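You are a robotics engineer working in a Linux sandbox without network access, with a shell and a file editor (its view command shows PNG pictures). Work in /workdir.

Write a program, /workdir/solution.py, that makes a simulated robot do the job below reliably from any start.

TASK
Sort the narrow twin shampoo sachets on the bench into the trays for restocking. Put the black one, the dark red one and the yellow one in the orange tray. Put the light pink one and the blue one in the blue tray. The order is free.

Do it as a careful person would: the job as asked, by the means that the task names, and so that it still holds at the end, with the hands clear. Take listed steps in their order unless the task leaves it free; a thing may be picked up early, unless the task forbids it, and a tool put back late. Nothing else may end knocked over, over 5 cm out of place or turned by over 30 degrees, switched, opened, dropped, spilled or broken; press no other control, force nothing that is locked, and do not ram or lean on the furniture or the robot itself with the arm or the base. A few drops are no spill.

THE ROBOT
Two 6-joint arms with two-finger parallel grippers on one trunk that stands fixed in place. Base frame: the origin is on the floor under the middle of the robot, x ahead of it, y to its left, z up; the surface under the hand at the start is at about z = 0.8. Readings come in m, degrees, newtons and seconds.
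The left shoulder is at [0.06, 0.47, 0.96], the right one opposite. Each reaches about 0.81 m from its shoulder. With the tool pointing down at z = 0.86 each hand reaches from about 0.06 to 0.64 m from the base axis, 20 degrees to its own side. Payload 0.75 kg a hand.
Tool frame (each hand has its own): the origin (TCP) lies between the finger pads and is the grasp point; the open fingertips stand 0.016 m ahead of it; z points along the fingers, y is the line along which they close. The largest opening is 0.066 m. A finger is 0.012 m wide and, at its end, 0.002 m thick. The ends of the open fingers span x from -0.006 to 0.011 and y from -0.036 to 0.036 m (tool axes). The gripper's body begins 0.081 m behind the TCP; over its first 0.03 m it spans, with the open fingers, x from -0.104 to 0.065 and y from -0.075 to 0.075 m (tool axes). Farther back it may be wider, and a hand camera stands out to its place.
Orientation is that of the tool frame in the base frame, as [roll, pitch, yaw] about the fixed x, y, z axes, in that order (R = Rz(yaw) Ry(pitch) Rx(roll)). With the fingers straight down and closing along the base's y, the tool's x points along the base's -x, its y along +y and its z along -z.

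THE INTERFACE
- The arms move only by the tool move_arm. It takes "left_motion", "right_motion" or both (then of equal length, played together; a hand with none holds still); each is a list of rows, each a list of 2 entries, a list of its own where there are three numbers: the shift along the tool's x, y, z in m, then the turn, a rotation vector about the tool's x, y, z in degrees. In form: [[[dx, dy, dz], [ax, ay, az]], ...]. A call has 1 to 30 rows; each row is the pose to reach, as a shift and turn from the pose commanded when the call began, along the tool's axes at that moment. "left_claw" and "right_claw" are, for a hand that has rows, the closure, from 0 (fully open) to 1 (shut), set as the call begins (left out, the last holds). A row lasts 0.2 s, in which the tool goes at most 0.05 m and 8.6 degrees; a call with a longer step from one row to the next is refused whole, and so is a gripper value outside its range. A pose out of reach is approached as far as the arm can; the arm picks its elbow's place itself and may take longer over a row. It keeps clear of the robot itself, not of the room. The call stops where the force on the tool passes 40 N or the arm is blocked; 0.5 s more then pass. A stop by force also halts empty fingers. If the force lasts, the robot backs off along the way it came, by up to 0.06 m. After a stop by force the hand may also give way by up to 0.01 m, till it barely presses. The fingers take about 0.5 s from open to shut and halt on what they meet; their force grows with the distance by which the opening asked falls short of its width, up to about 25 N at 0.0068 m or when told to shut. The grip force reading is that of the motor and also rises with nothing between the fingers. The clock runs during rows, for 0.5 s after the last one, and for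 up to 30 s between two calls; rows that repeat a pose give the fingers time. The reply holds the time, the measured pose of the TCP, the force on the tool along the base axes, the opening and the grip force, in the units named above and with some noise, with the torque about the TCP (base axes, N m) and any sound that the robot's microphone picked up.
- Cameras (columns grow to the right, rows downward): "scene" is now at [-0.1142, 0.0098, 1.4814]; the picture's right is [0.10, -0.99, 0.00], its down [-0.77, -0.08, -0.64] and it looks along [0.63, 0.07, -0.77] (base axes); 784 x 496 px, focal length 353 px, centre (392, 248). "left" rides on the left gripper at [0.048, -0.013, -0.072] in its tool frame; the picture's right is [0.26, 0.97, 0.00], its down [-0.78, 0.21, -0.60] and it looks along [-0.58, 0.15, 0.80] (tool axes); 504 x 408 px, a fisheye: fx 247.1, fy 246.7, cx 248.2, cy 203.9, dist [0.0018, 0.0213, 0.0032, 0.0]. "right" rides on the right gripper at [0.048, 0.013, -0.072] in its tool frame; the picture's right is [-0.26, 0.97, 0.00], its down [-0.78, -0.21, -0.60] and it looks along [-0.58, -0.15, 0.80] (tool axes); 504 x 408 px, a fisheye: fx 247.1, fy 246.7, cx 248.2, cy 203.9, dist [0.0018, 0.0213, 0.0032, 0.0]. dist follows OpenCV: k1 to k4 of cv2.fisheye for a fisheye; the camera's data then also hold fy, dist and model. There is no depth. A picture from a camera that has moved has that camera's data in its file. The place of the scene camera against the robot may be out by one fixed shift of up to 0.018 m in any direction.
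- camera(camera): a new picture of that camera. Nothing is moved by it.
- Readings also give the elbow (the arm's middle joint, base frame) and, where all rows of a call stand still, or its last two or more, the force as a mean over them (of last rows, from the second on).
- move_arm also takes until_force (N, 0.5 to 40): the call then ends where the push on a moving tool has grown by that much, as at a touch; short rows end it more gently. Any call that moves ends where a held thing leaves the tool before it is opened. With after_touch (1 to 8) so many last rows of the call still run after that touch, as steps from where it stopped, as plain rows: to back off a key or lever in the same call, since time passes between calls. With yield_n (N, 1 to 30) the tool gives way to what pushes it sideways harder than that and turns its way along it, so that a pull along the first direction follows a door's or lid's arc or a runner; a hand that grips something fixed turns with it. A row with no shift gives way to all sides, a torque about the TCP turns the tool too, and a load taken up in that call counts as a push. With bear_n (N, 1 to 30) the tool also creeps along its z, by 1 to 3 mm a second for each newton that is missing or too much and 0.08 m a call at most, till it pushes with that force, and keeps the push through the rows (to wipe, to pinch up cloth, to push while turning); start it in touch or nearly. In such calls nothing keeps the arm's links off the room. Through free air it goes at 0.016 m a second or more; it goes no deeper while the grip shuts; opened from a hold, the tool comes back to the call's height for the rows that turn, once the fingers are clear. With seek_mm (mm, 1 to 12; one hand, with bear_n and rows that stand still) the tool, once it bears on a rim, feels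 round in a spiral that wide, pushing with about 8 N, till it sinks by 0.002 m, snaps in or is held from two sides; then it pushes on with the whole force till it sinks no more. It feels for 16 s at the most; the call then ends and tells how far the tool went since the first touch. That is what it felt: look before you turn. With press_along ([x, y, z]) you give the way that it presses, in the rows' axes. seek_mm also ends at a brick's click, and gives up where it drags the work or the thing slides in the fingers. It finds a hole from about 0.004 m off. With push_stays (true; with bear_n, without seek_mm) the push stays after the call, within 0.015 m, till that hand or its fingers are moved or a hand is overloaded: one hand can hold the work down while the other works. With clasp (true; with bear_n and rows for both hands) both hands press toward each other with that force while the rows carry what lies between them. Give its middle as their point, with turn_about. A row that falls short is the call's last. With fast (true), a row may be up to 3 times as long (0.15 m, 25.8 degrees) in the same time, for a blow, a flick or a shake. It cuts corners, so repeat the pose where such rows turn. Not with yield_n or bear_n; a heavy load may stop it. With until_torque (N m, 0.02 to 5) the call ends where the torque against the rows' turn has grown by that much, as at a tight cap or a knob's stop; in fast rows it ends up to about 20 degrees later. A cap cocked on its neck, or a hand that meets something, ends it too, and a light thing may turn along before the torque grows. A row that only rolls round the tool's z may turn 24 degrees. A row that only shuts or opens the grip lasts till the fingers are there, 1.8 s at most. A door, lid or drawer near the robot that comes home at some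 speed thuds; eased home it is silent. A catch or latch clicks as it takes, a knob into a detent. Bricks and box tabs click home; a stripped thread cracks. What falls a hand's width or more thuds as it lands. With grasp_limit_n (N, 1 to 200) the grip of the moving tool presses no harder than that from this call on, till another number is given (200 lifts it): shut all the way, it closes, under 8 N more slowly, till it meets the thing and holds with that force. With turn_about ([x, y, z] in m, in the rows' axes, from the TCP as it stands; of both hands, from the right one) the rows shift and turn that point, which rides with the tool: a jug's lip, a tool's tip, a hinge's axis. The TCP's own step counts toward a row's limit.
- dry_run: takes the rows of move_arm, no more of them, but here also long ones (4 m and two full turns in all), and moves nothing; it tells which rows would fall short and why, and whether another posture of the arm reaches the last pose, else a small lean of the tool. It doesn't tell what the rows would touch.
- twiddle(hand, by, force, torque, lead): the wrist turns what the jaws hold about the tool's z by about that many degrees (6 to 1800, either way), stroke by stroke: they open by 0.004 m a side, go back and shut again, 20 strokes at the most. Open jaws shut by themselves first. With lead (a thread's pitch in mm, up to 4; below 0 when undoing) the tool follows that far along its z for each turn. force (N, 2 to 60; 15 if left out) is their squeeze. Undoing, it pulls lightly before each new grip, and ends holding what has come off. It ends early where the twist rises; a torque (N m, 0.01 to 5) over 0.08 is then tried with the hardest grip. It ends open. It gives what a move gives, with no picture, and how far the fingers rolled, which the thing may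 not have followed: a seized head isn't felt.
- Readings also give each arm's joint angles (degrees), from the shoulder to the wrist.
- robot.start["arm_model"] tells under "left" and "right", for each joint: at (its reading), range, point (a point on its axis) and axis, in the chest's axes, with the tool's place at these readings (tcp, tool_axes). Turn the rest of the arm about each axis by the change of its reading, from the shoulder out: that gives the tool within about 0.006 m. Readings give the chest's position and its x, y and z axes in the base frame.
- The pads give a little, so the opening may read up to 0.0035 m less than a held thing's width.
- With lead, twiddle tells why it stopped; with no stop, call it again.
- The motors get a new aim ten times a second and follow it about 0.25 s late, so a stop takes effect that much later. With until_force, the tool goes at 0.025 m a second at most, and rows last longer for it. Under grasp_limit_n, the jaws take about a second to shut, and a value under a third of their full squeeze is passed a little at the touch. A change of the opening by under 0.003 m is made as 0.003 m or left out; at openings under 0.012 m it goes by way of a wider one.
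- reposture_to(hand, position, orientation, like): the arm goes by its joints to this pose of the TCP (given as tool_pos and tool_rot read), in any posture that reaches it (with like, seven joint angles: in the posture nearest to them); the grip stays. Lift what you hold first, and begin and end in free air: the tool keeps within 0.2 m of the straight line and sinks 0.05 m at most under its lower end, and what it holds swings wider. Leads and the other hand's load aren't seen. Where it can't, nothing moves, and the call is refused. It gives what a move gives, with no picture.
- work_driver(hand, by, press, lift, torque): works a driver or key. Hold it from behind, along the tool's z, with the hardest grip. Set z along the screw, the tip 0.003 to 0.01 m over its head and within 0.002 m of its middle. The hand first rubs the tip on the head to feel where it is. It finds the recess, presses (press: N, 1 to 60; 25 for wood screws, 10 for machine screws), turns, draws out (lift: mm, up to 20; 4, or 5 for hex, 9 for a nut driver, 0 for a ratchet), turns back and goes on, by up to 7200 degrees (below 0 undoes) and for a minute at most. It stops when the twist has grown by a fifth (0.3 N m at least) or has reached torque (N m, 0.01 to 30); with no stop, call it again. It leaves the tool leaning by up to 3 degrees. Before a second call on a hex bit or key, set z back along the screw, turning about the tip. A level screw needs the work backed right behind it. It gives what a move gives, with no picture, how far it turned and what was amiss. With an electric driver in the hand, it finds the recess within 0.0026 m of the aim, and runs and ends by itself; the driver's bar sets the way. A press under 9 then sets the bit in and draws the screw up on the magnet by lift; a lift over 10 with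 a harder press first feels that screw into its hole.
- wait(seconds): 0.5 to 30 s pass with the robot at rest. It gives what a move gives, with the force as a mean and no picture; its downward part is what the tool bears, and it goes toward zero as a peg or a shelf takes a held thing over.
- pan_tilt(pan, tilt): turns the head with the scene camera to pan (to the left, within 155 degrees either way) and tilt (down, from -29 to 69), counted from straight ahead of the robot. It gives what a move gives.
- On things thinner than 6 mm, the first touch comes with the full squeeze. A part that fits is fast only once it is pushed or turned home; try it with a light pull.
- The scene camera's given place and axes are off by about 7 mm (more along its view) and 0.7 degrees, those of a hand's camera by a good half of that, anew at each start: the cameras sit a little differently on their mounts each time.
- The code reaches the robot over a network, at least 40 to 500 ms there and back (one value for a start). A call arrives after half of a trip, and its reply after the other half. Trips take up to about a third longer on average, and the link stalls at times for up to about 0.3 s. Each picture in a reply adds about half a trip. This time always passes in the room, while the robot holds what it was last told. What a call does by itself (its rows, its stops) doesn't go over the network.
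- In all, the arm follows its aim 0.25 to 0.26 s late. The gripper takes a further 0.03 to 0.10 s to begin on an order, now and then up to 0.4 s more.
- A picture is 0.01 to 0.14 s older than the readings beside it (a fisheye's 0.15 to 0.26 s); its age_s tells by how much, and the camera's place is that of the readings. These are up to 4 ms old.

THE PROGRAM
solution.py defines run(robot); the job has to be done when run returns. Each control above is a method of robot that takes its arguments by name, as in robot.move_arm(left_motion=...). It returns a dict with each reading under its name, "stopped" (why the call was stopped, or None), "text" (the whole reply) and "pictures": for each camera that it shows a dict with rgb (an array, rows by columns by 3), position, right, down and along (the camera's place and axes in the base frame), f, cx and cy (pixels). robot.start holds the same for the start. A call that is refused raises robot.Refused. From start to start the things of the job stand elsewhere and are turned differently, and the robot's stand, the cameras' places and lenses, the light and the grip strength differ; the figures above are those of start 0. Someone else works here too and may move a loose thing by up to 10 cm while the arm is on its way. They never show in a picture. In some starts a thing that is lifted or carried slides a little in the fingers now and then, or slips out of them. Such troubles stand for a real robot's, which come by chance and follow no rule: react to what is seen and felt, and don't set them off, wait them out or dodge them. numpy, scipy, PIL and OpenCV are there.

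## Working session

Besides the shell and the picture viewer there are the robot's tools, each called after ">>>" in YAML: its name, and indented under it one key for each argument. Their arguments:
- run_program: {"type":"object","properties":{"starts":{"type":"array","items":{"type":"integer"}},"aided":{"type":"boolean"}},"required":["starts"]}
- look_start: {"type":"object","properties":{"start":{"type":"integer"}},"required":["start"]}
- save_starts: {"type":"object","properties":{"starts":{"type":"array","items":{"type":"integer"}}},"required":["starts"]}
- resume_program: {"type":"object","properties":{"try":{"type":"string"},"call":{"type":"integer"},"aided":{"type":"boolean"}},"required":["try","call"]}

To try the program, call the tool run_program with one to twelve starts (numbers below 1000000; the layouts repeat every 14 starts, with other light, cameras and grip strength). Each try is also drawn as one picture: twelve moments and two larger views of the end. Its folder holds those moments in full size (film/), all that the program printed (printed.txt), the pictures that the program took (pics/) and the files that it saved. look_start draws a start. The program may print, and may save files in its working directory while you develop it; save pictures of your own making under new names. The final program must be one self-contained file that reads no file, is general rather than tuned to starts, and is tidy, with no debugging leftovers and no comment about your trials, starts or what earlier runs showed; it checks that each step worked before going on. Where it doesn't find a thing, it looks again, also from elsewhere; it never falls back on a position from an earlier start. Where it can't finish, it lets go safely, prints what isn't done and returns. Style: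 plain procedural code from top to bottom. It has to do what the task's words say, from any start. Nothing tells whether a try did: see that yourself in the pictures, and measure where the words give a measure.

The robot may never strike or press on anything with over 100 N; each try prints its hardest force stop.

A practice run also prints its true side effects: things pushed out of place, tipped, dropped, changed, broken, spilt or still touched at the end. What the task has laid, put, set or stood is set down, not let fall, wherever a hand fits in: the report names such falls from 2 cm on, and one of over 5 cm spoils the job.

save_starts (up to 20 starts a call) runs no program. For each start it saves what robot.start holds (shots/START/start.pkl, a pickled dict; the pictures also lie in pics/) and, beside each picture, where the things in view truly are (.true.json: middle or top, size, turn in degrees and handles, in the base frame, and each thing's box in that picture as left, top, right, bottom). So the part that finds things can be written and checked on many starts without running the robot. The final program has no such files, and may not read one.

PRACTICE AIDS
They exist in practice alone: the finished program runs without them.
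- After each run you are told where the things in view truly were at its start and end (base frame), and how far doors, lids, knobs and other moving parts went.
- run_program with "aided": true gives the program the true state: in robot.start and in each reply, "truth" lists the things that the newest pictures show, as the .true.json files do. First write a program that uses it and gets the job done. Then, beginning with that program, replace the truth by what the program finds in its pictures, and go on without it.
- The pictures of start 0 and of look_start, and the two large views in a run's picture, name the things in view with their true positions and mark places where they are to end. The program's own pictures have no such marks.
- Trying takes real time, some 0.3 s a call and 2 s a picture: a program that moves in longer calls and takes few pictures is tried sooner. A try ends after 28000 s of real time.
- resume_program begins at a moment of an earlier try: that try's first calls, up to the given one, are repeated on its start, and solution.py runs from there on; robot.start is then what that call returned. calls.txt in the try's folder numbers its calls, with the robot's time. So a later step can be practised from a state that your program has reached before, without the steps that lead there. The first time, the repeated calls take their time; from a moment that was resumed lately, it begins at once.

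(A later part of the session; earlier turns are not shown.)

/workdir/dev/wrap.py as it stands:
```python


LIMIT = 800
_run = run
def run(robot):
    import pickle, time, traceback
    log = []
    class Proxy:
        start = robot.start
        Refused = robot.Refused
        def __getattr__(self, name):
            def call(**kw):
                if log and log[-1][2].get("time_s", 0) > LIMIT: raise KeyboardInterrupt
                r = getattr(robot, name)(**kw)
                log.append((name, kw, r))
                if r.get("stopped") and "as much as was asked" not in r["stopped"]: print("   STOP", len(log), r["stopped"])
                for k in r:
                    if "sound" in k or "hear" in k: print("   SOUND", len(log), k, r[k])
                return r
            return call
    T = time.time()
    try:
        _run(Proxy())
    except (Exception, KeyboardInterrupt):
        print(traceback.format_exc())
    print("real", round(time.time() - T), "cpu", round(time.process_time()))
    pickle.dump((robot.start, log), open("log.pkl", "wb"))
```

```bash
cd /workdir/dev; wc -l main.py wrap.py; sed -n 1,360p main.py
```

```text
 1015 main.py
   27 wrap.py
 1042 total
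"""Sorts the twin shampoo sachets on the bench into the orange and the blue tray.

The scene camera finds the sachets and the trays roughly. A hand then aims with its own camera,
pinches a sachet across its middle, lowers it into its tray and looks whether it lies there.
Lengths are in metres, angles in degrees. A "spot" is (x, y, direction of the long side).
"""

from itertools import product

import cv2
import numpy as np
from scipy.ndimage import map_coordinates
from scipy.optimize import least_squares
from scipy.spatial.transform import Rotation

GOALS = {"yellow": "orange tray", "dark red": "orange tray", "black": "orange tray",
         "blue": "blue tray", "light pink": "blue tray"}
TRAYS = ("orange tray", "blue tray")
HANDS = ("left", "right")
LOOK_ALIKE = {"dark red": "light pink", "light pink": "dark red"}
VIEWPOINTS = (0, 25, -25, "left", "right")  # pan angles of the head, then the hands' cameras
TRIES = 6

# The things: half lengths and half widths, and heights.
BENCH_Z = 0.80
SACHET = np.array([0.0675, 0.0235])
SACHET_Z = BENCH_Z + 0.008
TRAY_RIM = np.array([0.1025, 0.0725])
TRAY_FLOOR = np.array([0.089, 0.059])
TRAY_CORNER = 0.013
RIM_Z = BENCH_Z + 0.06
FLOOR_Z = BENCH_Z + 0.005
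LANE = 0.028  # from a tray's middle line to that of a sachet that lies along its wall

# The robot.
UPPER_ARM, FOREARM, WRIST_TO_TCP = 0.306, 0.300, 0.200
REACH, EASY_REACH = 0.586, 0.576
FINGERTIP = 0.016
FULL_OPENING = 0.066
RELEASE_OPENING = 0.034  # lets a doubled sachet go
CLEAR_OPENING = 0.052  # is wider than a flat one
PINCH_OPENING = 0.0032  # holds a sachet doubled up without creasing it
TOUCH_FORCE = 4
CARRY_Z = BENCH_Z + 0.15


# ---------------------------------------------------------------- geometry

def wrap(angle, period=360):
    return (angle + period / 2) % period - period / 2


def turn(angle):
    """The plane rotation whose first column points along the angle."""
    c, s = np.cos(np.radians(angle)), np.sin(np.radians(angle))
    return np.array([[c, -s], [s, c]])


def bearing(vector):
    return np.degrees(np.arctan2(vector[1], vector[0]))


def leaning(lean):
    """The rotation that swings fingers that point down toward the level vector lean, by its length."""
    return Rotation.from_rotvec([lean[1], -lean[0], 0], degrees=True).as_matrix()


def tool_axes(yaw, lean=(0, 0)):
    """Tool axes with x along yaw and the fingers down, then leant."""
    upright = np.diag([0.0, 0.0, -1.0])
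    upright[:2, :2] = turn(yaw) * [1, -1]
    return leaning(lean) @ upright


def yaw_and_lean(axes):
    lean = turn(bearing(axes[:, 2]))[:, 0] * np.degrees(np.arccos(np.clip(-axes[2, 2], -1, 1)))
    return bearing(leaning(lean).T @ axes[:, 0]), lean


def gap(spot, other):
    return np.linalg.norm(spot[:2] - other[:2])


def skew(spot, other):
    return abs(wrap(spot[2] - other[2], 180))


def box_distance(points, spot, half, corner=0.0):
    """Signed distance of plane points from a rectangle with rounded corners."""
    over = np.abs((points - spot[:2]) @ turn(spot[2])) - (half - corner)
    return np.linalg.norm(np.maximum(over, 0), axis=-1) + np.minimum(over.max(-1), 0) - corner


def outline_points(spot, half, height):
    along = np.linspace(-1, 1, 25)
    sides = [np.column_stack([along, np.full(25, side)]) for side in (-1, 1)]
    loop = np.vstack(sides + [side[:, ::-1] for side in sides]) * half
    return np.column_stack([loop @ turn(spot[2]).T + spot[:2], np.full(len(loop), height)])


def rim_points(tray):
    return outline_points(tray, TRAY_RIM - 0.002, RIM_Z)


def hand_clearance(position, axes, opening, points):
    """The least distance of the points from the hand, taken as tapered blocks along the tool's z."""
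    jaw = opening / 2
    blocks = [  # z, least x, most x and half width in y: at the back, then at the front
        ((-0.040, -0.027, 0.031, jaw + 0.027), (0.016, -0.006, 0.010, jaw + 0.003)),
        ((-0.075, -0.029, 0.032, jaw + 0.029), (-0.040, -0.029, 0.032, jaw + 0.028)),
        ((-0.200, -0.035, 0.035, 0.076), (-0.075, -0.035, 0.035, 0.076)),
        ((-0.095, 0.030, 0.066, 0.026), (-0.068, 0.030, 0.062, 0.026)),
        ((-0.140, -0.118, -0.030, 0.023), (-0.097, -0.108, -0.030, 0.023))]
    x, y, z = ((points - position) @ axes).T
    least = np.inf
    for back, front in blocks:
        low, high, half = (np.interp(z, [back[0], front[0]], [back[i], front[i]]) for i in (1, 2, 3))
        over = np.array([np.maximum(low - x, x - high), np.abs(y) - half, np.maximum(back[0] - z, z - front[0])])
        least = min(least, (np.linalg.norm(np.maximum(over, 0), axis=0) + np.minimum(over.max(0), 0)).min())
    return least


# ---------------------------------------------------------------- the arms

def shoulder(state, hand):
    start = state["robot"].start
    return np.add(start["chest position"], start["arm_model"][hand]["point"][1])


def true_tilt(state, hand, position):
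    """The rotation from the hand as it is read to the hand as its camera has found it to hang."""
    return leaning(turn(bearing(position - shoulder(state, hand))) @ state["tilt"][hand])


def wrist_offset(state, hand, position, axes):
    """The way from the shoulder to the wrist, as the motors have it."""
    return position - WRIST_TO_TCP * true_tilt(state, hand, position).T @ axes[:, 2] - shoulder(state, hand)


def wrist_roll(state, hand, position, axes):
    """The angle of the last joint in this pose, or None where the arm doesn't get there with ease."""
    wrist = wrist_offset(state, hand, position, axes)
    span = np.linalg.norm(wrist)
    if not 0.2 < span < REACH + 0.001:
        return None
    rise = np.arcsin(wrist[2] / span) - np.arccos((FOREARM ** 2 + span ** 2 - UPPER_ARM ** 2) / (2 * FOREARM * span))
    forearm = np.append(turn(bearing(wrist))[:, 0] * np.cos(rise), np.sin(rise))
    if not -0.45 < forearm @ axes[:, 2] < 0.93:
        return None
    neutral = np.cross(np.cross(forearm, axes[:, 2]), axes[:, 2])
    roll = bearing(neutral @ axes)
    return roll if abs(roll) < 160 else None


def least_lean(state, hand, position, reach=EASY_REACH, short=0.0):
    """The smallest outward lean with which the fingers reach the position, or point at it from so far short."""
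    way = position - shoulder(state, hand)
    length, lever = np.linalg.norm(way), WRIST_TO_TCP + short
    spare = np.arccos(np.clip((length ** 2 + lever ** 2 - reach ** 2) / (2 * lever * length), -1, 1))
    lean = np.degrees(np.arccos(-way[2] / length) - spare) + state["tilt"][hand][0]
    return turn(bearing(way))[:, 0] * max(0.0, lean)


def within_reach(state, hand, position, axes, reach=REACH):
    """The position, drawn toward the shoulder as far as the arm's length demands."""
    wrist = wrist_offset(state, hand, position, axes)
    excess = np.hypot(*wrist[:2]) - np.sqrt(reach ** 2 - wrist[2] ** 2)
    return position - max(0.0, excess) * np.append(turn(bearing(wrist))[:, 0], 0)


def read_pose(state, hand):
    reading = state["reading"]
    return (np.array(reading[hand + "_tool_pos"]),
            Rotation.from_euler("xyz", reading[hand + "_tool_rot"], degrees=True).as_matrix())


def pose(state, hand):
    position, axes = read_pose(state, hand)
    return position, true_tilt(state, hand, position) @ axes


def opening(state, hand):
    return state["reading"][hand + "_opening"]


def move(state, hand, position, axes, step=0.03):
    """Moves the hand along a line, by that step a row, turning it the way that its wrist allows."""
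    begin, begin_axes = pose(state, hand)
    position = np.asarray(position, float)
    (yaw0, lean0), (yaw1, lean1) = yaw_and_lean(begin_axes), yaw_and_lean(axes)
    arm0 = bearing(wrist_offset(state, hand, begin, begin_axes))
    arm1 = bearing(wrist_offset(state, hand, position, axes))
    spin = wrap(yaw1 - arm1 - 180) - wrap(yaw0 - arm0 - 180) + wrap(arm1 - arm0)
    length, swing = np.linalg.norm(position - begin), np.linalg.norm(lean1 - lean0)
    count = int(max(length / step, np.hypot(spin, swing) / 6.5, (length + WRIST_TO_TCP * np.radians(swing)) / 0.04)) + 1
    way = []
    for part in np.arange(1, count + 1) / count:
        point = begin + part * (position - begin)
        point_axes = tool_axes(yaw0 + part * spin, lean0 + part * (lean1 - lean0))
        way.append((within_reach(state, hand, point, point_axes), true_tilt(state, hand, point).T @ point_axes))
    way.append(way[-1])
    origin, origin_axes = read_pose(state, hand)
    while way:
        piece, way = way[:30], way[30:]
        rows = [[((point - origin) @ origin_axes).tolist(),
                 Rotation.from_matrix(origin_axes.T @ point_axes).as_rotvec(degrees=True).tolist()]
                for point, point_axes in piece]
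        state["reading"] = state["robot"].move_arm(**{hand + "_motion": rows})
        if state["reading"]["stopped"]:
            return
        origin, origin_axes = piece[-1]


def arrive(state, hand, position, axes, step=0.03, within=0.008):
    """Moves the hand, and again where it was stopped or friction has left it short. Tells whether it got there."""
    for _ in range(3):
        move(state, hand, position, axes, step)
        if np.linalg.norm(pose(state, hand)[0] - within_reach(state, hand, position, axes)) < within:
            return True
    return False


def stand(state, hand, rows, **options):
    """Keeps the hand's aim for so many rows, while the options act."""
    state["reading"] = state["robot"].move_arm(**{hand + "_motion": [[[0, 0, 0], [0, 0, 0]]] * rows}, **options)


def line_up(state, hand, point, axes):
    """Brings the hand over the point, most exactly along the line on which the fingers close."""
    for _ in range(5):
        position, now = pose(state, hand)
        along, across = (point - position[:2]) @ axes[:2, :2]
        if abs(along) < 0.006 and abs(across) < 0.002 and abs(now[:, 1] @ axes[:, 2]) < 0.02:
            return
        move(state, hand, [*point, position[2]], axes)


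def feel_down(state, hand, expected):
    """Lets the hand sink till its fingertips bear lightly on something. Tells whether they do.

    A halt well above the expected height may be the joints' friction, so it has to last.
    """
    halts = 0
    for _ in range(10):
        before, axes = pose(state, hand)
        stand(state, hand, 5, bear_n=TOUCH_FORCE, press_along=(-axes[2]).tolist())
        height = pose(state, hand)[0][2]
        halts = halts + 1 if before[2] - height < 0.0015 else 0
        if halts > (height > expected + 0.004):
            return True
    return False


def lift(state, hand, height):
    position, axes = pose(state, hand)
    if position[2] < height - 0.01:
        arrive(state, hand, np.array([*position[:2], height]), axes)


def set_opening(state, hand, width):
    for _ in range(3):
        stand(state, hand, 1, **{hand + "_claw": 1 - width / FULL_OPENING})
        if not state["reading"]["stopped"] and opening(state, hand) > width - 0.004:
            return


def pinch(state, hand):
    """Closes the fingers, easing their tips off the surface as far as they stick on it. Tells whether they closed."""
    ease = np.clip(state["reading"][hand + "_wrist_force"][2] / 2000, 0.003, 0.007)
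    for rise in (ease, 0.003, 0.003):
        position, axes = pose(state, hand)
        move(state, hand, position + [0, 0, rise], axes)
        set_opening(state, hand, PINCH_OPENING)
        print("    pinch", round(rise, 4), (pose(state, hand)[0] - position).round(4), opening(state, hand), state["reading"][hand + "_finger_force"])
        if opening(state, hand) < PINCH_OPENING + 0.005:
            break
    return opening(state, hand) < 0.02


def holds(state, hand):
    """Whether a sachet is between the fingers. Where they hardly feel one, they shut to find out."""
    if opening(state, hand) < 0.02 and state["reading"][hand + "_finger_force"] < 0.5:
        stand(state, hand, 1, **{hand + "_claw": 1})
        print("    shut", opening(state, hand), state["reading"][hand + "_finger_force"])
    return 0.001 < opening(state, hand) < 0.02


def park(state, hand):
    """Takes the hand up and to its own side, out of the other arm's way and the scene camera's view."""
    place = shoulder(state, hand) + [0.16, 0, 0.17]
    if np.linalg.norm(pose(state, hand)[0] - place) > 0.05:
        lift(state, hand, CARRY_Z - 0.02)
        move(state, hand, place, tool_axes(180))


# ---------------------------------------------------------------- pictures

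def project(picture, points):
    x, y, z = np.moveaxis((points - picture["position"]) @ picture["axes"], -1, 0)
    if picture.get("model") == "fisheye":
        radius = np.hypot(x, y) + 1e-9
        angle = np.arctan2(radius, z)
        scale = angle * np.polyval([*picture["dist"][::-1], 1], angle ** 2) / radius
    else:
        scale = 1 / np.maximum(z, 1e-6)
    return np.stack([picture["cx"] + picture["f"] * scale * x,
                     picture["cy"] + picture.get("fy", picture["f"]) * scale * y], -1)


def take_picture(state, camera):
    """A new picture, with each pixel's redness, yellowness and lightness counted from those of the bench's wood."""
    picture = dict(state["robot"].camera(camera=camera)["pictures"][camera])
    picture["position"] = np.array(picture["position"], float)
    picture["axes"] = np.column_stack([picture["right"], picture["down"], picture["along"]])
    red, green, blue = np.moveaxis(np.log(cv2.GaussianBlur(np.float32(picture["rgb"]), (0, 0), 0.7) + 8), -1, 0)
    tones = np.dstack([red - green, green - blue, (red + green + blue) / 3])
    sample = tones[::3, ::3].reshape(-1, 3)
    sample = sample[sample[:, 2] > 3.9]
    wood = state["wood"].get(camera, np.array([0.28, 0.44, 4.65]))
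    for radius in (0.14, 0.10, 0.08, 0.06):
        alike = sample[np.abs(sample[:, :2] - wood[:2]).max(1) < radius]
        if len(alike) > 600:
            wood = np.median(alike, axis=0)
    state["wood"][camera] = wood
    picture["tones"] = np.float32(tones - wood)
    picture["open"] = np.ones(tones.shape[:2], np.uint8)
    return picture


def measure_mount(state, hand, picture):
    """Finds from the open fingertips in the picture how far the camera sits off its given place on the hand."""
    position, axes = read_pose(state, hand)
    jaw = opening(state, hand) / 2
    _, patches = cv2.connectedComponents(np.uint8(picture["tones"][..., 2] < -0.62), connectivity=4)
    tips, seen = [], []
    for side in (-1, 1):
        tip = np.array([0.008, side * (jaw + 0.001), 0.017])
        local = np.array([tip, tip + [0.001, -side * 0.0007, 0.001], [0.002, side * (jaw + 0.004), 0]])
        expected, beyond, pad = project(picture, position + local @ axes.T)
        column, row = np.round(pad).astype(int)
        around = patches[row - 8:row + 9, column - 8:column + 9]
        if not around.any():
            return
        pixels = np.argwhere(patches == np.bincount(around[around > 0]).argmax())[:, ::-1]
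        pixels = pixels[np.linalg.norm(pixels - expected, axis=1) < 50]
        if not len(pixels):
            return
        outward = pixels @ (beyond - expected) / np.linalg.norm(beyond - expected)
        tips.append(tip)
        seen.append(pixels[outward > outward.max() - 1.5].mean(0))
    fit = least_squares(lambda shift: (project(picture, position + (tips + shift) @ axes.T) - seen).ravel(),
                        np.zeros(3), x_scale=0.001)
    if np.abs(fit.fun).max() < 2 and np.abs(fit.x).max() < 0.014:
        state["mount"][hand].append(fit.x)


def hand_picture(state, hand):
    """A picture from the hand, with the camera's place corrected and the fingers masked."""
    picture = take_picture(state, hand)
    if opening(state, hand) > FULL_OPENING - 0.002:
```

```bash
cd /workdir/dev; sed -n 360,700p main.py
```

```text
    if opening(state, hand) > FULL_OPENING - 0.002:
        measure_mount(state, hand, picture)
    position, read_axes = read_pose(state, hand)
    axes = pose(state, hand)[1]
    mount = np.median(state["mount"][hand], axis=0) if state["mount"][hand] else 0
    picture["position"] = position + axes @ ((picture["position"] - position) @ read_axes - mount)
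    picture["axes"] = axes @ read_axes.T @ picture["axes"]
    jaw = opening(state, hand) / 2
    for side in (-1, 1):
        outline = np.array([[x, side * (jaw + thick), z]
                            for z, low, high, width in zip(np.linspace(0.017, -0.05, 12), np.linspace(-0.006, -0.031, 12),
                                                           np.linspace(0.009, 0.033, 12), np.linspace(0.003, 0.031, 12))
                            for x in (low, high) for thick in (0, width)])
        pixels = np.int32(project(picture, position + outline @ axes.T))
        pixels = np.vstack([pixels, pixels + [0, len(picture["open"])]])
        cv2.fillConvexPoly(picture["open"], cv2.convexHull(pixels), 0)
    rows, columns = np.indices(picture["open"].shape)
    picture["open"][np.hypot(columns - picture["cx"], rows - picture["cy"]) > picture["f"] * 1.05] = 0
    picture["open"] = cv2.erode(picture["open"], np.ones((7, 7), np.uint8))
    return picture


def colour_masks(tones, blur):
    """Sorts pixels by colour. Pink and dark red are told apart by their surroundings, blur pixels wide."""
    red, yellow, light = np.moveaxis(tones, -1, 0)
    reddish = (red - yellow > 0.33) & (red > -0.12) & (yellow < -0.2) & (yellow > -0.62 - 0.3 * red)
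    pinkish = cv2.GaussianBlur(np.float32(reddish * (light - red + 0.3)), (0, 0), blur) > 0
    purple = (red > -0.2) & (yellow < -0.62 - 0.3 * red)
    deep_blue = (red < -0.48) & (yellow < 0.52 * red - 0.31)
    blue = (red < -0.35) & (yellow < -0.28) & (light > -0.9) & ~deep_blue
    grey = (red + yellow < -0.33) & (red > -0.42) & (red < 0) & (yellow < -0.15) & ~(reddish | blue)
    black = (grey & (light < -0.3)) | ((light < -0.85) & (red < 0.05) & ~deep_blue & ~blue)
    return {"yellow": (yellow > 0.33) & (red > -0.33) & (red < 0.17) & (light > -0.7),
            "light pink": reddish & pinkish, "dark red": reddish & ~pinkish, "blue": blue, "black": black,
            "orange tray": (red > 0.24) & (yellow > -0.08), "blue tray": deep_blue, "pale": grey & ~black,
            "back": grey, "purple": purple,
            "wood": ((np.abs(red) < 0.17) & (np.abs(yellow) < 0.25) & (red + yellow > -0.27) & (light > -0.85)
                     & (np.abs(red - 0.6 * yellow) < 0.16))}


def top_view(picture, middle, half, step, height):
    """The picture laid on a level grid at that height: a mask for each colour, and the grid's points."""
    xs, ys = (np.arange(m - h, m + h, step) for m, h in zip(middle[:2], np.broadcast_to(half, 2)))
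    points = np.dstack(np.meshgrid(xs, ys, indexing="ij"))
    pixels = np.float32(project(picture, np.dstack([points, np.full(points.shape[:2], height)])))
    seen = cv2.remap(picture["open"], pixels, None, cv2.INTER_NEAREST) > 0
    tones = cv2.remap(picture["tones"], pixels, None, cv2.INTER_LINEAR)
    view = {name: mask & seen for name, mask in colour_masks(tones, 0.015 / step).items()}
    view.update(seen=seen, light=tones[..., 2], points=points, step=step, eye=picture["position"])
    return view


def grown(view, mask, width):
    """The mask widened by the width, or narrowed where that is below zero."""
    size = 2 * max(1, round(abs(width) / view["step"])) + 1
    disc = cv2.getStructuringElement(cv2.MORPH_ELLIPSE, (size, size))
    return (cv2.dilate if width > 0 else cv2.erode)(np.uint8(mask), disc) > 0


def distance_from(view, mask):
    return cv2.distanceTransform(np.uint8(~mask), cv2.DIST_L2, 5) * view["step"]


def border_on_wood(view, mask):
    """The points at which the mask borders on bare wood, midway through the blurred seam between the two."""
    to_mask, to_wood = distance_from(view, mask), distance_from(view, grown(view, view["wood"], -0.002))
    body = to_mask < to_wood - 0.002
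    return view["points"][body & ~grown(view, body, -view["step"]) & (to_mask + to_wood < 0.022)]


def best_box(view, value, half, handicap=0.0):
    """The spot of the rectangle with the highest values inside it and the lowest round it, and its score."""
    reach = np.linalg.norm(half) + 0.012
    line = np.arange(-round(reach / view["step"]), round(reach / view["step"]) + 1) * view["step"]
    grid = np.dstack(np.meshgrid(line, line, indexing="ij"))
    best, best_score = None, -np.inf
    for angle in range(0, 180, 6):
        distance = box_distance(grid, np.array([0, 0, angle]), half)
        inside, round_it = distance < 0, (distance > 0.002) & (distance < 0.012)
        kernel = np.float32(inside / inside.sum() - 0.7 * round_it / round_it.sum())
        scores = cv2.filter2D(np.float32(value), -1, kernel, borderType=cv2.BORDER_CONSTANT) - handicap
        cell = np.unravel_index(scores.argmax(), scores.shape)
        if scores[cell] > best_score:
            best, best_score = np.append(view["points"][cell], angle), scores[cell]
    return best, best_score


def share(mask, region):
    return (mask & region).sum() / max(1, region.sum())


def wood_grain(picture, middle):
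    """A view of the bench, with the fine pattern of its bare wood."""
    view = top_view(picture, middle, 0.16, 0.0015, BENCH_Z)
    bare = np.float32(grown(view, view["wood"], -0.004))
    fine, coarse = (cv2.GaussianBlur(view["light"] * bare, (0, 0), blur) / (cv2.GaussianBlur(bare, (0, 0), blur) + 1e-3)
                    for blur in (1.2, 6))
    view["grain"] = bare * (fine - coarse)
    return view


def measure_tilt(state, hand, high_picture, low_picture):
    """Finds how the hand really hangs, from how the wood's grain spreads between two pictures on its way down."""
    position = pose(state, hand)[0]
    middle = 0.7 * position + 0.3 * low_picture["position"]
    high, low = wood_grain(high_picture, middle), wood_grain(low_picture, middle)
    bare = low["grain"][::2, ::2] != 0
    if bare.sum() < 500 or high["eye"][2] - low["eye"][2] < 0.04:
        return
    grain, points = low["grain"][::2, ::2][bare], low["points"][::2, ::2][bare]
    rays = np.column_stack([points, np.full(len(points), BENCH_Z)]) - low["eye"]

    def grain_from_high(errors):  # the hand's lean, its height in mm, and its unread turn between the pictures
        tilted = rays @ leaning(errors[:2]).T
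        hits = low["eye"] + tilted * (BENCH_Z - low["eye"][2] - errors[2] / 1000) / tilted[:, 2:]
        back = (hits - high["eye"]) @ leaning(errors[:2]) @ Rotation.from_rotvec(errors[3:], degrees=True).as_matrix()
        places = high["eye"][:2] + back[:, :2] * (BENCH_Z - high["eye"][2]) / back[:, 2:]
        return map_coordinates(high["grain"], ((places - high["points"][0, 0]) / high["step"]).T, order=1)

    def likeness(errors):
        other = grain_from_high(errors)
        return other @ grain / (np.linalg.norm(other) * np.linalg.norm(grain[other != 0]) + 1e-9)

    errors = max((np.array([*guess, 0, 0, 0], float) for guess in product(range(-8, 9), range(-8, 9), (-6, 0, 6))),
                 key=likeness)
    stiffness = 1 / np.array([5, 5, 10, 0.5, 0.5, 0.5]) ** 2
    for _ in range(8):
        other = grain_from_high(errors)
        slopes = np.array([grain_from_high(errors + step) - grain_from_high(errors - step)
                           for step in 0.05 * np.eye(6)]) / 0.1
        weighted = slopes * (other != 0) / (4 * grain.var() + 16 * (grain - other) ** 2)
        errors += np.linalg.solve(weighted @ slopes.T + np.diag(stiffness), weighted @ (grain - other) - stiffness * errors)
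    print("    tilt", errors.round(1), likeness(errors).round(2))
    if likeness(errors) > 0.7:
        state["tilt"][hand] += errors[:2] @ turn(bearing(position - shoulder(state, hand)))


# ---------------------------------------------------------------- finding the things

def tray_distance(view, points, tray):
    """Signed distance of points of a view at the rim's height from the outline that the tray has in it."""
    normals = turn(np.arange(0, 360, 5))[:, 0].T
    scale = (view["eye"][2] - RIM_Z) / (view["eye"][2] - BENCH_Z)
    rim, floor = (np.abs(normals) @ (half - TRAY_CORNER) + TRAY_CORNER for half in (TRAY_RIM, TRAY_FLOOR))
    normals = normals @ turn(tray[2]).T
    foot = scale * floor + (1 - scale) * normals @ (view["eye"][:2] - tray[:2])
    return ((points - tray[:2]) @ normals.T - np.maximum(rim, foot)).max(-1)


def fit_tray(view, name, start, expected):
    """Fits the tray's outline to a view at the rim's height, from a rough spot. Gives (misfit, spot), or None."""
    border = border_on_wood(view, view[name])
    near = border[np.abs(tray_distance(view, border, start)) < 0.05]
    if len(near) * view["step"] < 0.1:
        return None
    fit = np.append(start, 0.0)  # the spot, and how far blur has widened the outline
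    for scale in (0.01, 0.003):
        fit = least_squares(lambda q: np.concatenate([tray_distance(view, near, q) - q[3],
                                                      np.tile(0.1 * (q[:2] - expected[:2]), 16), np.full(9, q[3])]),
                            fit, loss="cauchy", f_scale=scale, x_scale=[0.001, 0.001, 1, 0.001]).x
    distance = tray_distance(view, view["points"][::2, ::2], fit) - fit[3]
    own, wood = view[name][::2, ::2], view["wood"][::2, ::2]
    inside, outside = distance < -0.006, (distance > 0.008) & (distance < 0.04)
    right, wrong = (own & inside).sum(), 0.3 * (wood & inside).sum() + (own & outside).sum()
    if abs(fit[3]) > 0.012 or right * (2 * view["step"]) ** 2 < 0.002 or wrong > 0.12 * right:
        return None
    misfit = np.minimum(np.abs(tray_distance(view, border, fit) - fit[3]), 0.008).sum()
    return misfit + 5 * gap(fit, expected) + 0.003 * skew(fit, expected), fit[:3]


def find_tray(view, name, expected=None):
    """The spot of the tray in a view at the rim's height, or None. What the view hides of it is as expected."""
    handicap = 0 if expected is None else 0.3 * np.linalg.norm(view["points"] - expected[:2], axis=-1)
    rough, _ = best_box(view, 1.0 * view[name] - 0.5 * view["wood"], TRAY_RIM, handicap)
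    starts = [rough, rough + [0, 0, 90]] + ([] if expected is None else [expected])
    fits = [fit_tray(view, name, start, start if expected is None else expected) for start in starts]
    fits = [fit for fit in fits if fit is not None]
    return min(fits, key=lambda fit: fit[0])[1] if fits else None


def fit_sachet(view, body, spot):
    """Refines a rough spot so that an outline follows the border of the sachet's body, which may lie folded."""
    border = border_on_wood(view, grown(view, grown(view, body, 0.003), -0.003))
    border = border[box_distance(border, spot, SACHET) < 0.012]
    fits = [least_squares(lambda q: np.concatenate([box_distance(border, q[:3], q[3:]), 2 * (q[3:] - size),
                                                    0.3 * (q[:2] - spot[:2])]),
                          np.append(spot, size), loss="soft_l1", f_scale=0.002, x_scale=[0.001, 0.001, 1, 0.001, 0.001])
            for size in (SACHET, SACHET * [1, 0.5])]
    return fits[int(fits[1].cost < 0.7 * fits[0].cost)].x[:3]


def find_sachet(view, looks, allowed, expected=None):
    """The spot of a sachet with one of these looks in the allowed part of a view at its height, or None."""
    coloured = np.any([view[look] for look in looks], axis=0)
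    coloured &= ~grown(view, grown(view, coloured, -0.036), 0.04)  # too wide for a sachet
    own = coloured & allowed
    ground = view["wood"] | view["orange tray"] | view["blue tray"]
    handicap = 0 if expected is None else np.minimum(np.linalg.norm(view["points"] - expected[:2], axis=-1), 0.12)
    for _ in range(4):
        body = own | (view["pale"] & grown(view, own, 0.02))
        spot, score = best_box(view, 0.3 * own + 0.7 * body - 0.5 * view["wood"], SACHET, handicap)
        if score < 0.45:
            return None
        distance = box_distance(view["points"], spot, SACHET)
        inside, round_it = distance < 0, (distance > 0.005) & (distance < 0.02) & view["seen"]
        if (share(own, inside) > 0.15 and share(view["purple"], inside) < 0.1
                and share(ground, round_it) > 0.4 and share(coloured, round_it) < 0.25):
            return fit_sachet(view, body, spot)
        own &= distance > 0.02
    return None


def bench_top(view):
    """The part of a view that the bench's top takes up."""
    _, patches, sizes, _ = cv2.connectedComponentsWithStats(np.uint8(grown(view, view["wood"], -0.02)))
    top = np.zeros(patches.shape, np.uint8)
    if len(sizes) > 1:
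        largest = np.uint8(patches == 1 + sizes[1:, cv2.CC_STAT_AREA].argmax())
        cv2.fillConvexPoly(top, cv2.convexHull(cv2.findNonZero(largest)), 1)
    return grown(view, top, 0.02)


def behind_tray(view, tray, margin):
    """The part of a view at the sachets' height that the tray covers."""
    scale = (view["eye"][2] - RIM_Z) / (view["eye"][2] - SACHET_Z)
    return tray_distance(view, view["eye"][:2] + scale * (view["points"] - view["eye"][:2]), tray) < margin


def overview(state, viewpoint):
    """A picture of the bench with the arms out of the way."""
    for hand in HANDS:
        park(state, hand)
    if viewpoint in HANDS:
        arrive(state, viewpoint, shoulder(state, viewpoint) * [1, 0.35, 1] + [0.33, 0, 0.12], tool_axes(180))
        return hand_picture(state, viewpoint)
    state["reading"] = state["robot"].pan_tilt(pan=viewpoint, tilt=48)
    return take_picture(state, "scene")


def searches(state, on_bench, covered):
    """What to look for, the surest first: (colour, the looks that it may have, where it may lie)."""
    done, bare = state["done"], on_bench & ~state.get("clutter", np.False_)
    moved = [colour for colour in GOALS if colour in state["handled"] and not done.get(colour)]
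    looks = {colour: [colour] + [name for name in done if name == LOOK_ALIKE.get(colour)] for colour in GOALS}
    return ([(colour, looks[colour], on_bench) for colour in GOALS if colour not in state["handled"]]
            + [(colour, looks[colour], bare) for colour in moved]
            + [(colour, [colour], bare) for colour in done if done[colour]]
            + [(colour, [colour, "back"], bare) for colour in moved]
            + [(colour, [colour], ~on_bench & ~covered[GOALS[colour]]) for colour in moved])


def survey(state, viewpoint):
    """Looks over the bench for the trays, and for the sachets that lie outside their own."""
    picture = overview(state, viewpoint)
    middle, half = (0.48, 0.0), (0.42, 0.75)
    view = top_view(picture, middle, half, 0.003, RIM_Z)
    for name in TRAYS:
        tray = find_tray(view, name, state["trays"].get(name))
        if tray is not None:
            state["trays"][name] = tray
    view = state["view"] = top_view(picture, middle, half, 0.0025, SACHET_Z)
    spans = [np.linalg.norm(view["points"] - shoulder(state, hand)[:2], axis=-1) for hand in HANDS]
    near = bench_top(view) & (np.minimum(*spans) < 0.82)
    covered = {name: behind_tray(view, tray, 0.006) for name, tray in state["trays"].items()}
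    on_bench = ~np.any([np.zeros_like(near), *covered.values()], axis=0)
    found, taken = {}, np.zeros_like(near)
    for colour, looks, where in searches(state, on_bench, covered):
        if colour not in found:
            spot = find_sachet(view, looks, near & where & ~taken, state["sachets"].get(colour))
            if spot is not None:
                found[colour], state["looks"][colour] = spot, looks
                taken |= box_distance(view["points"], spot, SACHET) < 0.005
    state["sachets"] = found
    state["done"] = {colour: seen for colour, seen in state["done"].items() if colour not in found}
    if "clutter" not in state:
        other_things = on_bench & ~view["wood"] & ~taken
        state["clutter"] = grown(view, grown(view, other_things, -0.008), 0.028)
    print("survey", viewpoint, {k: v.round(3).tolist() for k, v in {**state["trays"], **found}.items()}, {k: v for k, v in state["looks"].items() if "back" in v})


def sight_sachet(state, hand, colour, expected):
    """The sachet's spot as the hand's camera sees it now, or None."""
    state["picture"] = hand_picture(state, hand)
    view = top_view(state["picture"], expected, 0.2, 0.001, SACHET_Z)
    return find_sachet(view, state["looks"][colour], view["seen"], expected)


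def sight_tray(state, hand, name, expected):
    """The tray's spot as the hand's camera sees it now, or None."""
    state["picture"] = hand_picture(state, hand)
    return find_tray(top_view(state["picture"], expected, 0.26, 0.002, RIM_Z), name, expected)


def area_in_tray(picture, tray, looks):
    """How much with one of these looks lies in the tray, counted in sachets."""
    view = top_view(picture, tray, 0.14, 0.002, FLOOR_Z + 0.01)
    inside = box_distance(view["points"], tray, TRAY_FLOOR) < 0.005
    coloured = grown(view, grown(view, np.any([view[look] for look in looks], axis=0), -0.002), 0.002)
    return (coloured & inside).sum() * view["step"] ** 2 / (4 * SACHET.prod())


# ---------------------------------------------------------------- planning

def bias(state):
    """How far the hands' cameras see things from where the surveys have them."""
    return np.append(np.median(state["offsets"] or [[0, 0]], axis=0), 0)


def note_offset(state, seen, surveyed):
    """Learns the bias from a thing seen both ways, unless it has been moved in between."""
    if gap(seen, surveyed) < 0.055:
        state["offsets"].append(seen[:2] - surveyed[:2])


def tip_depth(axes, width):
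    """How far below the TCP the lowest corner of the fingertips lies."""
    return -FINGERTIP * axes[2, 2] + 0.007 * abs(axes[2, 0]) + (width / 2 + 0.002) * abs(axes[2, 1])


def plan_grasp(state, hand, colour, spot):
    """The easiest way for the hand to straddle the sachet, as (cost, position, axes), or None."""
    shift, far_off = bias(state), np.zeros((1, 3))
    rims = np.vstack([far_off] + [rim_points(tray + shift) for tray in state["trays"].values()])
    others = np.vstack([far_off] + [outline_points(other + shift, SACHET * size, SACHET_Z) for size in (1, 0.5)
                                    for name, other in state["sachets"].items() if name != colour])
    now = yaw_and_lean(pose(state, hand)[1])[0]
    plans = []
    for flip, pitch, slide in product((0, 180), (0, -10, 10, -20, 20, -30, 30, -40, 40), (0, -0.015, 0.015, -0.03, 0.03)):
        yaw = spot[2] + flip
        along = turn(yaw)[:, 0]
        axes = tool_axes(yaw, pitch * along)
        position = np.append(spot[:2] + slide * along, BENCH_Z + tip_depth(axes, FULL_OPENING))
        roll = wrist_roll(state, hand, position + [0, 0, 0.03], axes)
        if roll is None:
            continue
        room = min(hand_clearance(position + [0, 0, rise], axes, FULL_OPENING, rims) for rise in (0, 0.03))
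        span = np.linalg.norm(wrist_offset(state, hand, position, axes))
        if room > 0:
            crowding = max(0, 0.008 - hand_clearance(position, axes, FULL_OPENING, others))
            cost = (abs(pitch) + 1000 * abs(slide) + 0.02 * abs(roll) + 0.04 * abs(wrap(yaw - now))
                    + 2000 * max(0, 0.015 - room) + 4000 * crowding + 500 * max(0, span - 0.57))
```

```bash
cd /workdir/dev; sed -n 700,1030p main.py; cat wrap.py
```

```text
                    + 2000 * max(0, 0.015 - room) + 4000 * crowding + 500 * max(0, span - 0.57))
            plans.append((cost, position, axes))
    return min(plans, key=lambda plan: plan[0], default=None)


def plan_release(state, hand, name, tray, overhang=0.0):
    """Where the hand best lets go in the tray, as (cost, position, axes), or None.

    The first sachet goes along the nearer wall and later ones along the other, since a pile of three slithers.
    The held one's middle lies by the overhang along the tool's x.
    """
    rim = rim_points(tray)
    lengthwise, side = turn(tray[2]).T
    count = sum(GOALS[colour] == name for colour in state["done"])
    toward_first = shoulder(state, state["first hand"][name] if count else hand)[:2] - tray[:2]
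    side = side * np.copysign(1, side @ toward_first) * (-1 if count else 1)
    floor = FLOOR_Z + 0.010 + 0.005 * count
    best = None
    for across, along, askew, flip, extra_lean in product(np.arange(LANE, -0.021, -0.004), (0, -0.008, 0.008, -0.016, 0.016),
                                                          (0, -10, 10), (0, 180), (0, 6, 12)):
        yaw = tray[2] + askew + flip
        point = tray[:2] + along * lengthwise + across * side - overhang * turn(yaw)[:, 0]
        slack = (TRAY_FLOOR - np.abs([along, across]) - np.abs(turn(askew)) @ SACHET).min()
        cost = (np.interp(across, [-0.02, 0.02, LANE], [40, 4, 0]) + 100 * abs(along) + 0.4 * abs(askew)
                + 1500 * max(0, 0.003 - slack))
        if best is not None and cost > best[0]:
            continue
        lean = least_lean(state, hand, np.append(point, floor + 0.02), REACH, 0.012) + extra_lean * side
        axes = tool_axes(yaw, lean)
        cost += np.interp(np.linalg.norm(lean), [0, 36, 90], [0, 3.6, 200])
        for rise in (0, 0.005, 0.01, 0.015, 0.02, 0.03):
            position = np.append(point - 0.012 * axes[:2, 2], floor + rise + tip_depth(axes, RELEASE_OPENING))
            reached = within_reach(state, hand, position, axes)
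            roll = wrist_roll(state, hand, reached, axes)
            if roll is None or np.linalg.norm(reached - position) > 0.006:
                break
            room = min(hand_clearance(position + [0, 0, up], axes, width, rim)
                       for up, width in ((0, RELEASE_OPENING), (0.02, CLEAR_OPENING)))
            total = (cost + 600 * (position[2] - floor - FINGERTIP) + 2000 * max(0, position[2] - RIM_Z)
                     + 0.03 * abs(roll) + 1500 * max(0, 0.007 - room))
            if room > -0.003 and (best is None or total < best[0]):
                best = (total, position, axes)
            if room > 0.007:
                break
    return best


def plan_approach(state, hand, name):
    """The release as far as the surveys tell. A tray that seems just out of reach may stand a little nearer."""
    tray = state["trays"][name] + bias(state)
    inward = np.append(turn(bearing(shoulder(state, hand) - tray))[:, 0], 0)
    for doubt in (0, 0.03, 0.06):
        plan = plan_release(state, hand, name, tray + doubt * inward)
        if plan is not None:
            return plan[0] + 3000 * doubt, *plan[1:]
    return None


def plan_handover(state, giver, taker):
    """A free spot on the bench at which one hand can lay a sachet down for the other, or None."""
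    view = state["view"]
    free = distance_from(view, ~grown(view, view["wood"], 0.003))
    options = []
    for x, y in product(np.arange(0.3, 0.45, 0.03), np.arange(-0.15, 0.16, 0.03)):
        room = free.flat[np.linalg.norm(view["points"] - [x, y], axis=-1).argmin()]
        spans = [np.hypot(*([x, y] - shoulder(state, hand)[:2])) for hand in (giver, taker)]
        if room > 0.08 and spans[0] < 0.62 and spans[1] < 0.56:
            options.append((min(room, 0.11) - 0.3 * max(spans[0] - 0.05, spans[1]), x, y))
    if not options:
        return None
    _, x, y = max(options)
    return np.array([x, y, bearing([x, y] - shoulder(state, giver)[:2])])


def plan_job(state, colour, releases):
    """The best way to move the sachet on, as (cost, hand, spot for a handover or None), or None."""
    grasps = {hand: plan_grasp(state, hand, colour, state["sachets"][colour] + bias(state)) for hand in HANDS}
    options = []
    for giver, taker in product(HANDS, HANDS):
        release = releases.get((taker, GOALS[colour]))
        if grasps[giver] is None or release is None:
            continue
        cost = grasps[giver][0] + release[0]
        if giver == taker:
            options.append((cost, giver, None))
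        elif (spot := plan_handover(state, giver, taker)) is not None:
            options.append((cost + 50, giver, spot))
    return min(options, key=lambda option: option[0], default=None)


# ---------------------------------------------------------------- the steps of the job

def aim_at_sachet(state, hand, colour, spot, distance):
    """Hovers that far from the sachet and looks, till it is seen where it was expected. Gives its spot, or None."""
    for _ in range(4):
        plan = plan_grasp(state, hand, colour, spot)
        if plan is None:
            return None
        _, position, axes = plan
        now, now_axes = pose(state, hand)
        aside = np.cross(now - position, axes[:, 2])
        if np.linalg.norm(aside) > 0.05 or now_axes[:, 0] @ axes[:, 0] < 0.9:
            lift(state, hand, CARRY_Z - 0.03)
            arrive(state, hand, position - 0.12 * axes[:, 2] + 0.015 * axes[:, 0], axes)
        if np.linalg.norm(pose(state, hand)[0] - (position - distance * axes[:, 2] + 0.015 * axes[:, 0])) > 0.008:
            arrive(state, hand, position - distance * axes[:, 2] + 0.015 * axes[:, 0], axes)
        expected, spot = spot, sight_sachet(state, hand, colour, spot)
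        if spot is None or (gap(spot, expected) < 0.02 and skew(spot, expected) < 10):
            return spot
    return None


def pick(state, hand, colour):
    """Pinches the sachet and lifts it. Tells whether the hand has got it."""
    rough = state["sachets"][colour]
    spot = aim_at_sachet(state, hand, colour, rough + bias(state), 0.12)
    if spot is None:
        return False
    high_picture = state["picture"]
    spot = aim_at_sachet(state, hand, colour, spot, 0.04)
    if spot is None:
        return False
    note_offset(state, spot, rough)
    measure_tilt(state, hand, high_picture, state["picture"])

    for _ in range(3):
        spot = aim_at_sachet(state, hand, colour, spot, 0.03)
        plan = None if spot is None else plan_grasp(state, hand, colour, spot)
        if plan is None:
            return False
        _, position, axes = plan
        line_up(state, hand, position[:2], axes)
        move(state, hand, position + [0, 0, 0.01], axes, 0.01)
        touched = feel_down(state, hand, position[2])
        seen = sight_sachet(state, hand, colour, spot)
        if seen is not None:
            spot = seen
            along, across = (spot[:2] - pose(state, hand)[0][:2]) @ turn(yaw_and_lean(axes)[0])
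            print(f"  {colour}: at the touch z {pose(state, hand)[0][2]:.4f}, off {along:.4f} {across:.4f}, tilt {state['tilt'][hand].round(1)}")
            if touched and abs(along) < 0.04 and abs(across) < 0.008:
                state["handled"].add(colour)
                state["origin"], state["overhang"] = spot, along
                if pinch(state, hand):
                    lift(state, hand, CARRY_Z)
                    return holds(state, hand)
                set_opening(state, hand, FULL_OPENING)
        lift(state, hand, position[2] + 0.045)
    return False


def lay_on_bench(state, hand, spot):
    """Sets the held sachet down at a free spot and lets go."""
    position = np.append(spot[:2], BENCH_Z + 0.03)
    options = [tool_axes(spot[2] + flip, least_lean(state, hand, position + [0, 0, 0.03])) for flip in (0, 180)]
    axes = min(options, key=lambda option: abs(wrist_roll(state, hand, position, option) or 180))
    position[2] = BENCH_Z + 0.005 + tip_depth(axes, FULL_OPENING)
    lift(state, hand, CARRY_Z)
    arrive(state, hand, np.append(position[:2], CARRY_Z), axes)
    arrive(state, hand, position + [0, 0, 0.03], axes)
    arrive(state, hand, position, axes, 0.008, 0.004)
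    set_opening(state, hand, FULL_OPENING)


def look_at_tray(state, hand, name, tray, yaw):
    """Hovers with the tray's near end in the camera's view. Gives the tray's spot, or None."""
    aim = np.append(tray[:2] + 0.06 * turn(yaw)[:, 0], RIM_Z)
    lean = max(least_lean(state, hand, aim, short=0.11), least_lean(state, hand, np.append(tray[:2], RIM_Z), REACH),
               key=np.linalg.norm)
    axes = tool_axes(yaw, lean)
    position = aim - 0.11 * axes[:, 2]
    position[2] = max(position[2], CARRY_Z)
    lift(state, hand, RIM_Z + 0.05)
    arrive(state, hand, within_reach(state, hand, position, axes, EASY_REACH), axes)
    return sight_tray(state, hand, name, tray)


def hover_over(state, hand, name, tray, position, axes):
    """Lines the hand up high over a pose in the tray and looks again. Gives the pose's position, put right, or None."""
    above = np.append(position[:2], RIM_Z + 0.06)
    yaw, lean = yaw_and_lean(axes)
    above_axes = tool_axes(yaw, lean + least_lean(state, hand, above) - least_lean(state, hand, position, REACH))
    arrive(state, hand, above, above_axes)
    close = sight_tray(state, hand, name, tray)  # from here only its long sides show
    print("  close", None if close is None else close.round(4))
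    sideways = turn(tray[2])[:, 1]
    drift = 0.0 if close is None else (close - tray)[:2] @ sideways
    if abs(drift) > 0.015:
        return None
    position = position + np.append(drift * sideways, 0)
    line_up(state, hand, position[:2], above_axes)
    return position


def place(state, hand, name):
    """Carries the held sachet into the tray and lets go there. Tells whether it did."""
    tray = state["trays"][name] + bias(state)
    plan = plan_approach(state, hand, name)
    for _ in range(5):
        if plan is None or not holds(state, hand):
            return False
        expected, tray = tray, look_at_tray(state, hand, name, tray, yaw_and_lean(plan[2])[0])
        print("  tray", None if tray is None else tray.round(4))
        if tray is None or not holds(state, hand):
            return False
        note_offset(state, tray, state["trays"][name])
        plan = plan_release(state, hand, name, tray, state["overhang"])
        if plan is None or gap(tray, expected) > 0.03 or skew(tray, expected) > 10:
            continue
        axes = plan[2]
        position = hover_over(state, hand, name, tray, plan[1], axes)
        if position is None:
            continue

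        above, above_axes = pose(state, hand)
        move(state, hand, position + [0, 0, 0.03], axes, 0.01)
        arrive(state, hand, position, axes, 0.008, 0.004)
        miss = pose(state, hand)[0] - position
        print("  release", round(plan[0], 1), position.round(4), miss.round(4), np.round(yaw_and_lean(axes)[1]), state["reading"][hand + "_finger_force"])
        if np.linalg.norm(miss) < 0.015 and holds(state, hand):
            set_opening(state, hand, RELEASE_OPENING)
            stand(state, hand, 2)
            off_wall = np.append(0.3 * (tray[:2] - position[:2]), 0)
            arrive(state, hand, position + off_wall + [0, 0, 0.022], axes, 0.01)
            set_opening(state, hand, CLEAR_OPENING)
            arrive(state, hand, above + off_wall, above_axes)
            return True
        arrive(state, hand, above, above_axes)
    return False


def shows_in_tray(state, hand, name, looks):
    """Looks with the empty hand whether a sachet with one of these looks lies in the tray."""
    plan = plan_approach(state, hand, name)
    if plan is None:
        return False
    set_opening(state, hand, FULL_OPENING)
    tray = look_at_tray(state, hand, name, state["trays"][name] + bias(state), yaw_and_lean(plan[2])[0])
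    if tray is None:
        return False
    print("  in tray", {look: round(float(area_in_tray(state["picture"], tray, [look])), 2) for look in [*GOALS, "back"]})
    return area_in_tray(state["picture"], tray, looks) > 0.2


def deliver(state, hand, colour):
    """Takes the held sachet to its tray, and notes whether it was let go and is seen there."""
    name = GOALS[colour]
    let_go = place(state, hand, name)
    if holds(state, hand):
        return
    seen = shows_in_tray(state, hand, name, [colour, "back"] if let_go else [colour])
    if let_go or seen:
        state["done"][colour] = seen
        state["first hand"].setdefault(name, hand)


def empty_hand(state, hand):
    """Lays back what the hand still holds, and opens it."""
    if holds(state, hand):
        lay_on_bench(state, hand, state["origin"])
    if opening(state, hand) < FULL_OPENING - 0.002:
        set_opening(state, hand, FULL_OPENING)


def next_job(state):
    """Looks, if need be from several places, for a sachet that can be moved on: (colour, hand, handover), or None."""
    tries = state["tries"]
    for viewpoint in VIEWPOINTS:
        survey(state, viewpoint)
        releases = {(hand, name): plan_approach(state, hand, name) for hand in HANDS for name in state["trays"]
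                    if name in map(GOALS.get, state["sachets"])}
        jobs = [(job[0] + 20 * tries[colour], colour, *job[1:]) for colour in state["sachets"]
                if tries[colour] < TRIES and (job := plan_job(state, colour, releases)) is not None]
        if jobs:
            return min(jobs, key=lambda job: job[0])[1:]
        if all(state["done"].get(colour) for colour in GOALS):
            break
    return None


def sort_sachets(state):
    while (job := next_job(state)) is not None:
        colour, hand, handover = job
        state["tries"][colour] += 1
        print(job, state["reading"]["time_s"])
        try:
            got_it = pick(state, hand, colour)
            if got_it and handover is None:
                deliver(state, hand, colour)
            elif got_it:
                lay_on_bench(state, hand, handover + bias(state))
        except state["robot"].Refused as refusal:
            print(f"A call for the {colour} sachet was refused: {refusal}")
        empty_hand(state, hand)


def run(robot):
    state = {"robot": robot, "reading": robot.start,
             "wood": {},  # the bench's colour in each camera
             "tilt": {hand: np.zeros(2) for hand in HANDS}, "mount": {hand: [] for hand in HANDS}, "offsets": [],
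             "trays": {}, "sachets": {}, "looks": {},  # as last surveyed
             "tries": dict.fromkeys(GOALS, 0), "handled": set(),
             "done": {},  # for each sachet that has gone into its tray, whether it was seen there
             "first hand": {}}  # the hand that laid the first sachet in each tray
    try:
        for hand in HANDS:
            hand_picture(state, hand)
        sort_sachets(state)
        for hand in HANDS:
            park(state, hand)
    except robot.Refused as refusal:
        print(f"Stopped, since a call was refused: {refusal}")
    for colour, name in GOALS.items():
        if colour not in state["done"]:
            print(f"Not done: the {colour} sachet isn't seen in the {name}.")
        elif not state["done"][colour]:
            print(f"The {colour} sachet was laid in the {name} and is nowhere else, but it shows poorly there.")


LIMIT = 800
_run = run
def run(robot):
    import pickle, time, traceback
    log = []
    class Proxy:
        start = robot.start
        Refused = robot.Refused
        def __getattr__(self, name):
            def call(**kw):
                if log and log[-1][2].get("time_s", 0) > LIMIT: raise KeyboardInterrupt
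                r = getattr(robot, name)(**kw)
                log.append((name, kw, r))
                if r.get("stopped") and "as much as was asked" not in r["stopped"]: print("   STOP", len(log), r["stopped"])
                for k in r:
                    if "sound" in k or "hear" in k: print("   SOUND", len(log), k, r[k])
                return r
            return call
    T = time.time()
    try:
        _run(Proxy())
    except (Exception, KeyboardInterrupt):
        print(traceback.format_exc())
    print("real", round(time.time() - T), "cpu", round(time.process_time()))
    pickle.dump((robot.start, log), open("log.pkl", "wb"))
```

```bash
cd /workdir/dev; cat main.py wrap.py > ../solution.py; python -c "import ast;ast.parse(open('/workdir/solution.py').read())"; cp main.py main_v6.py
```

```text
(no output)
```

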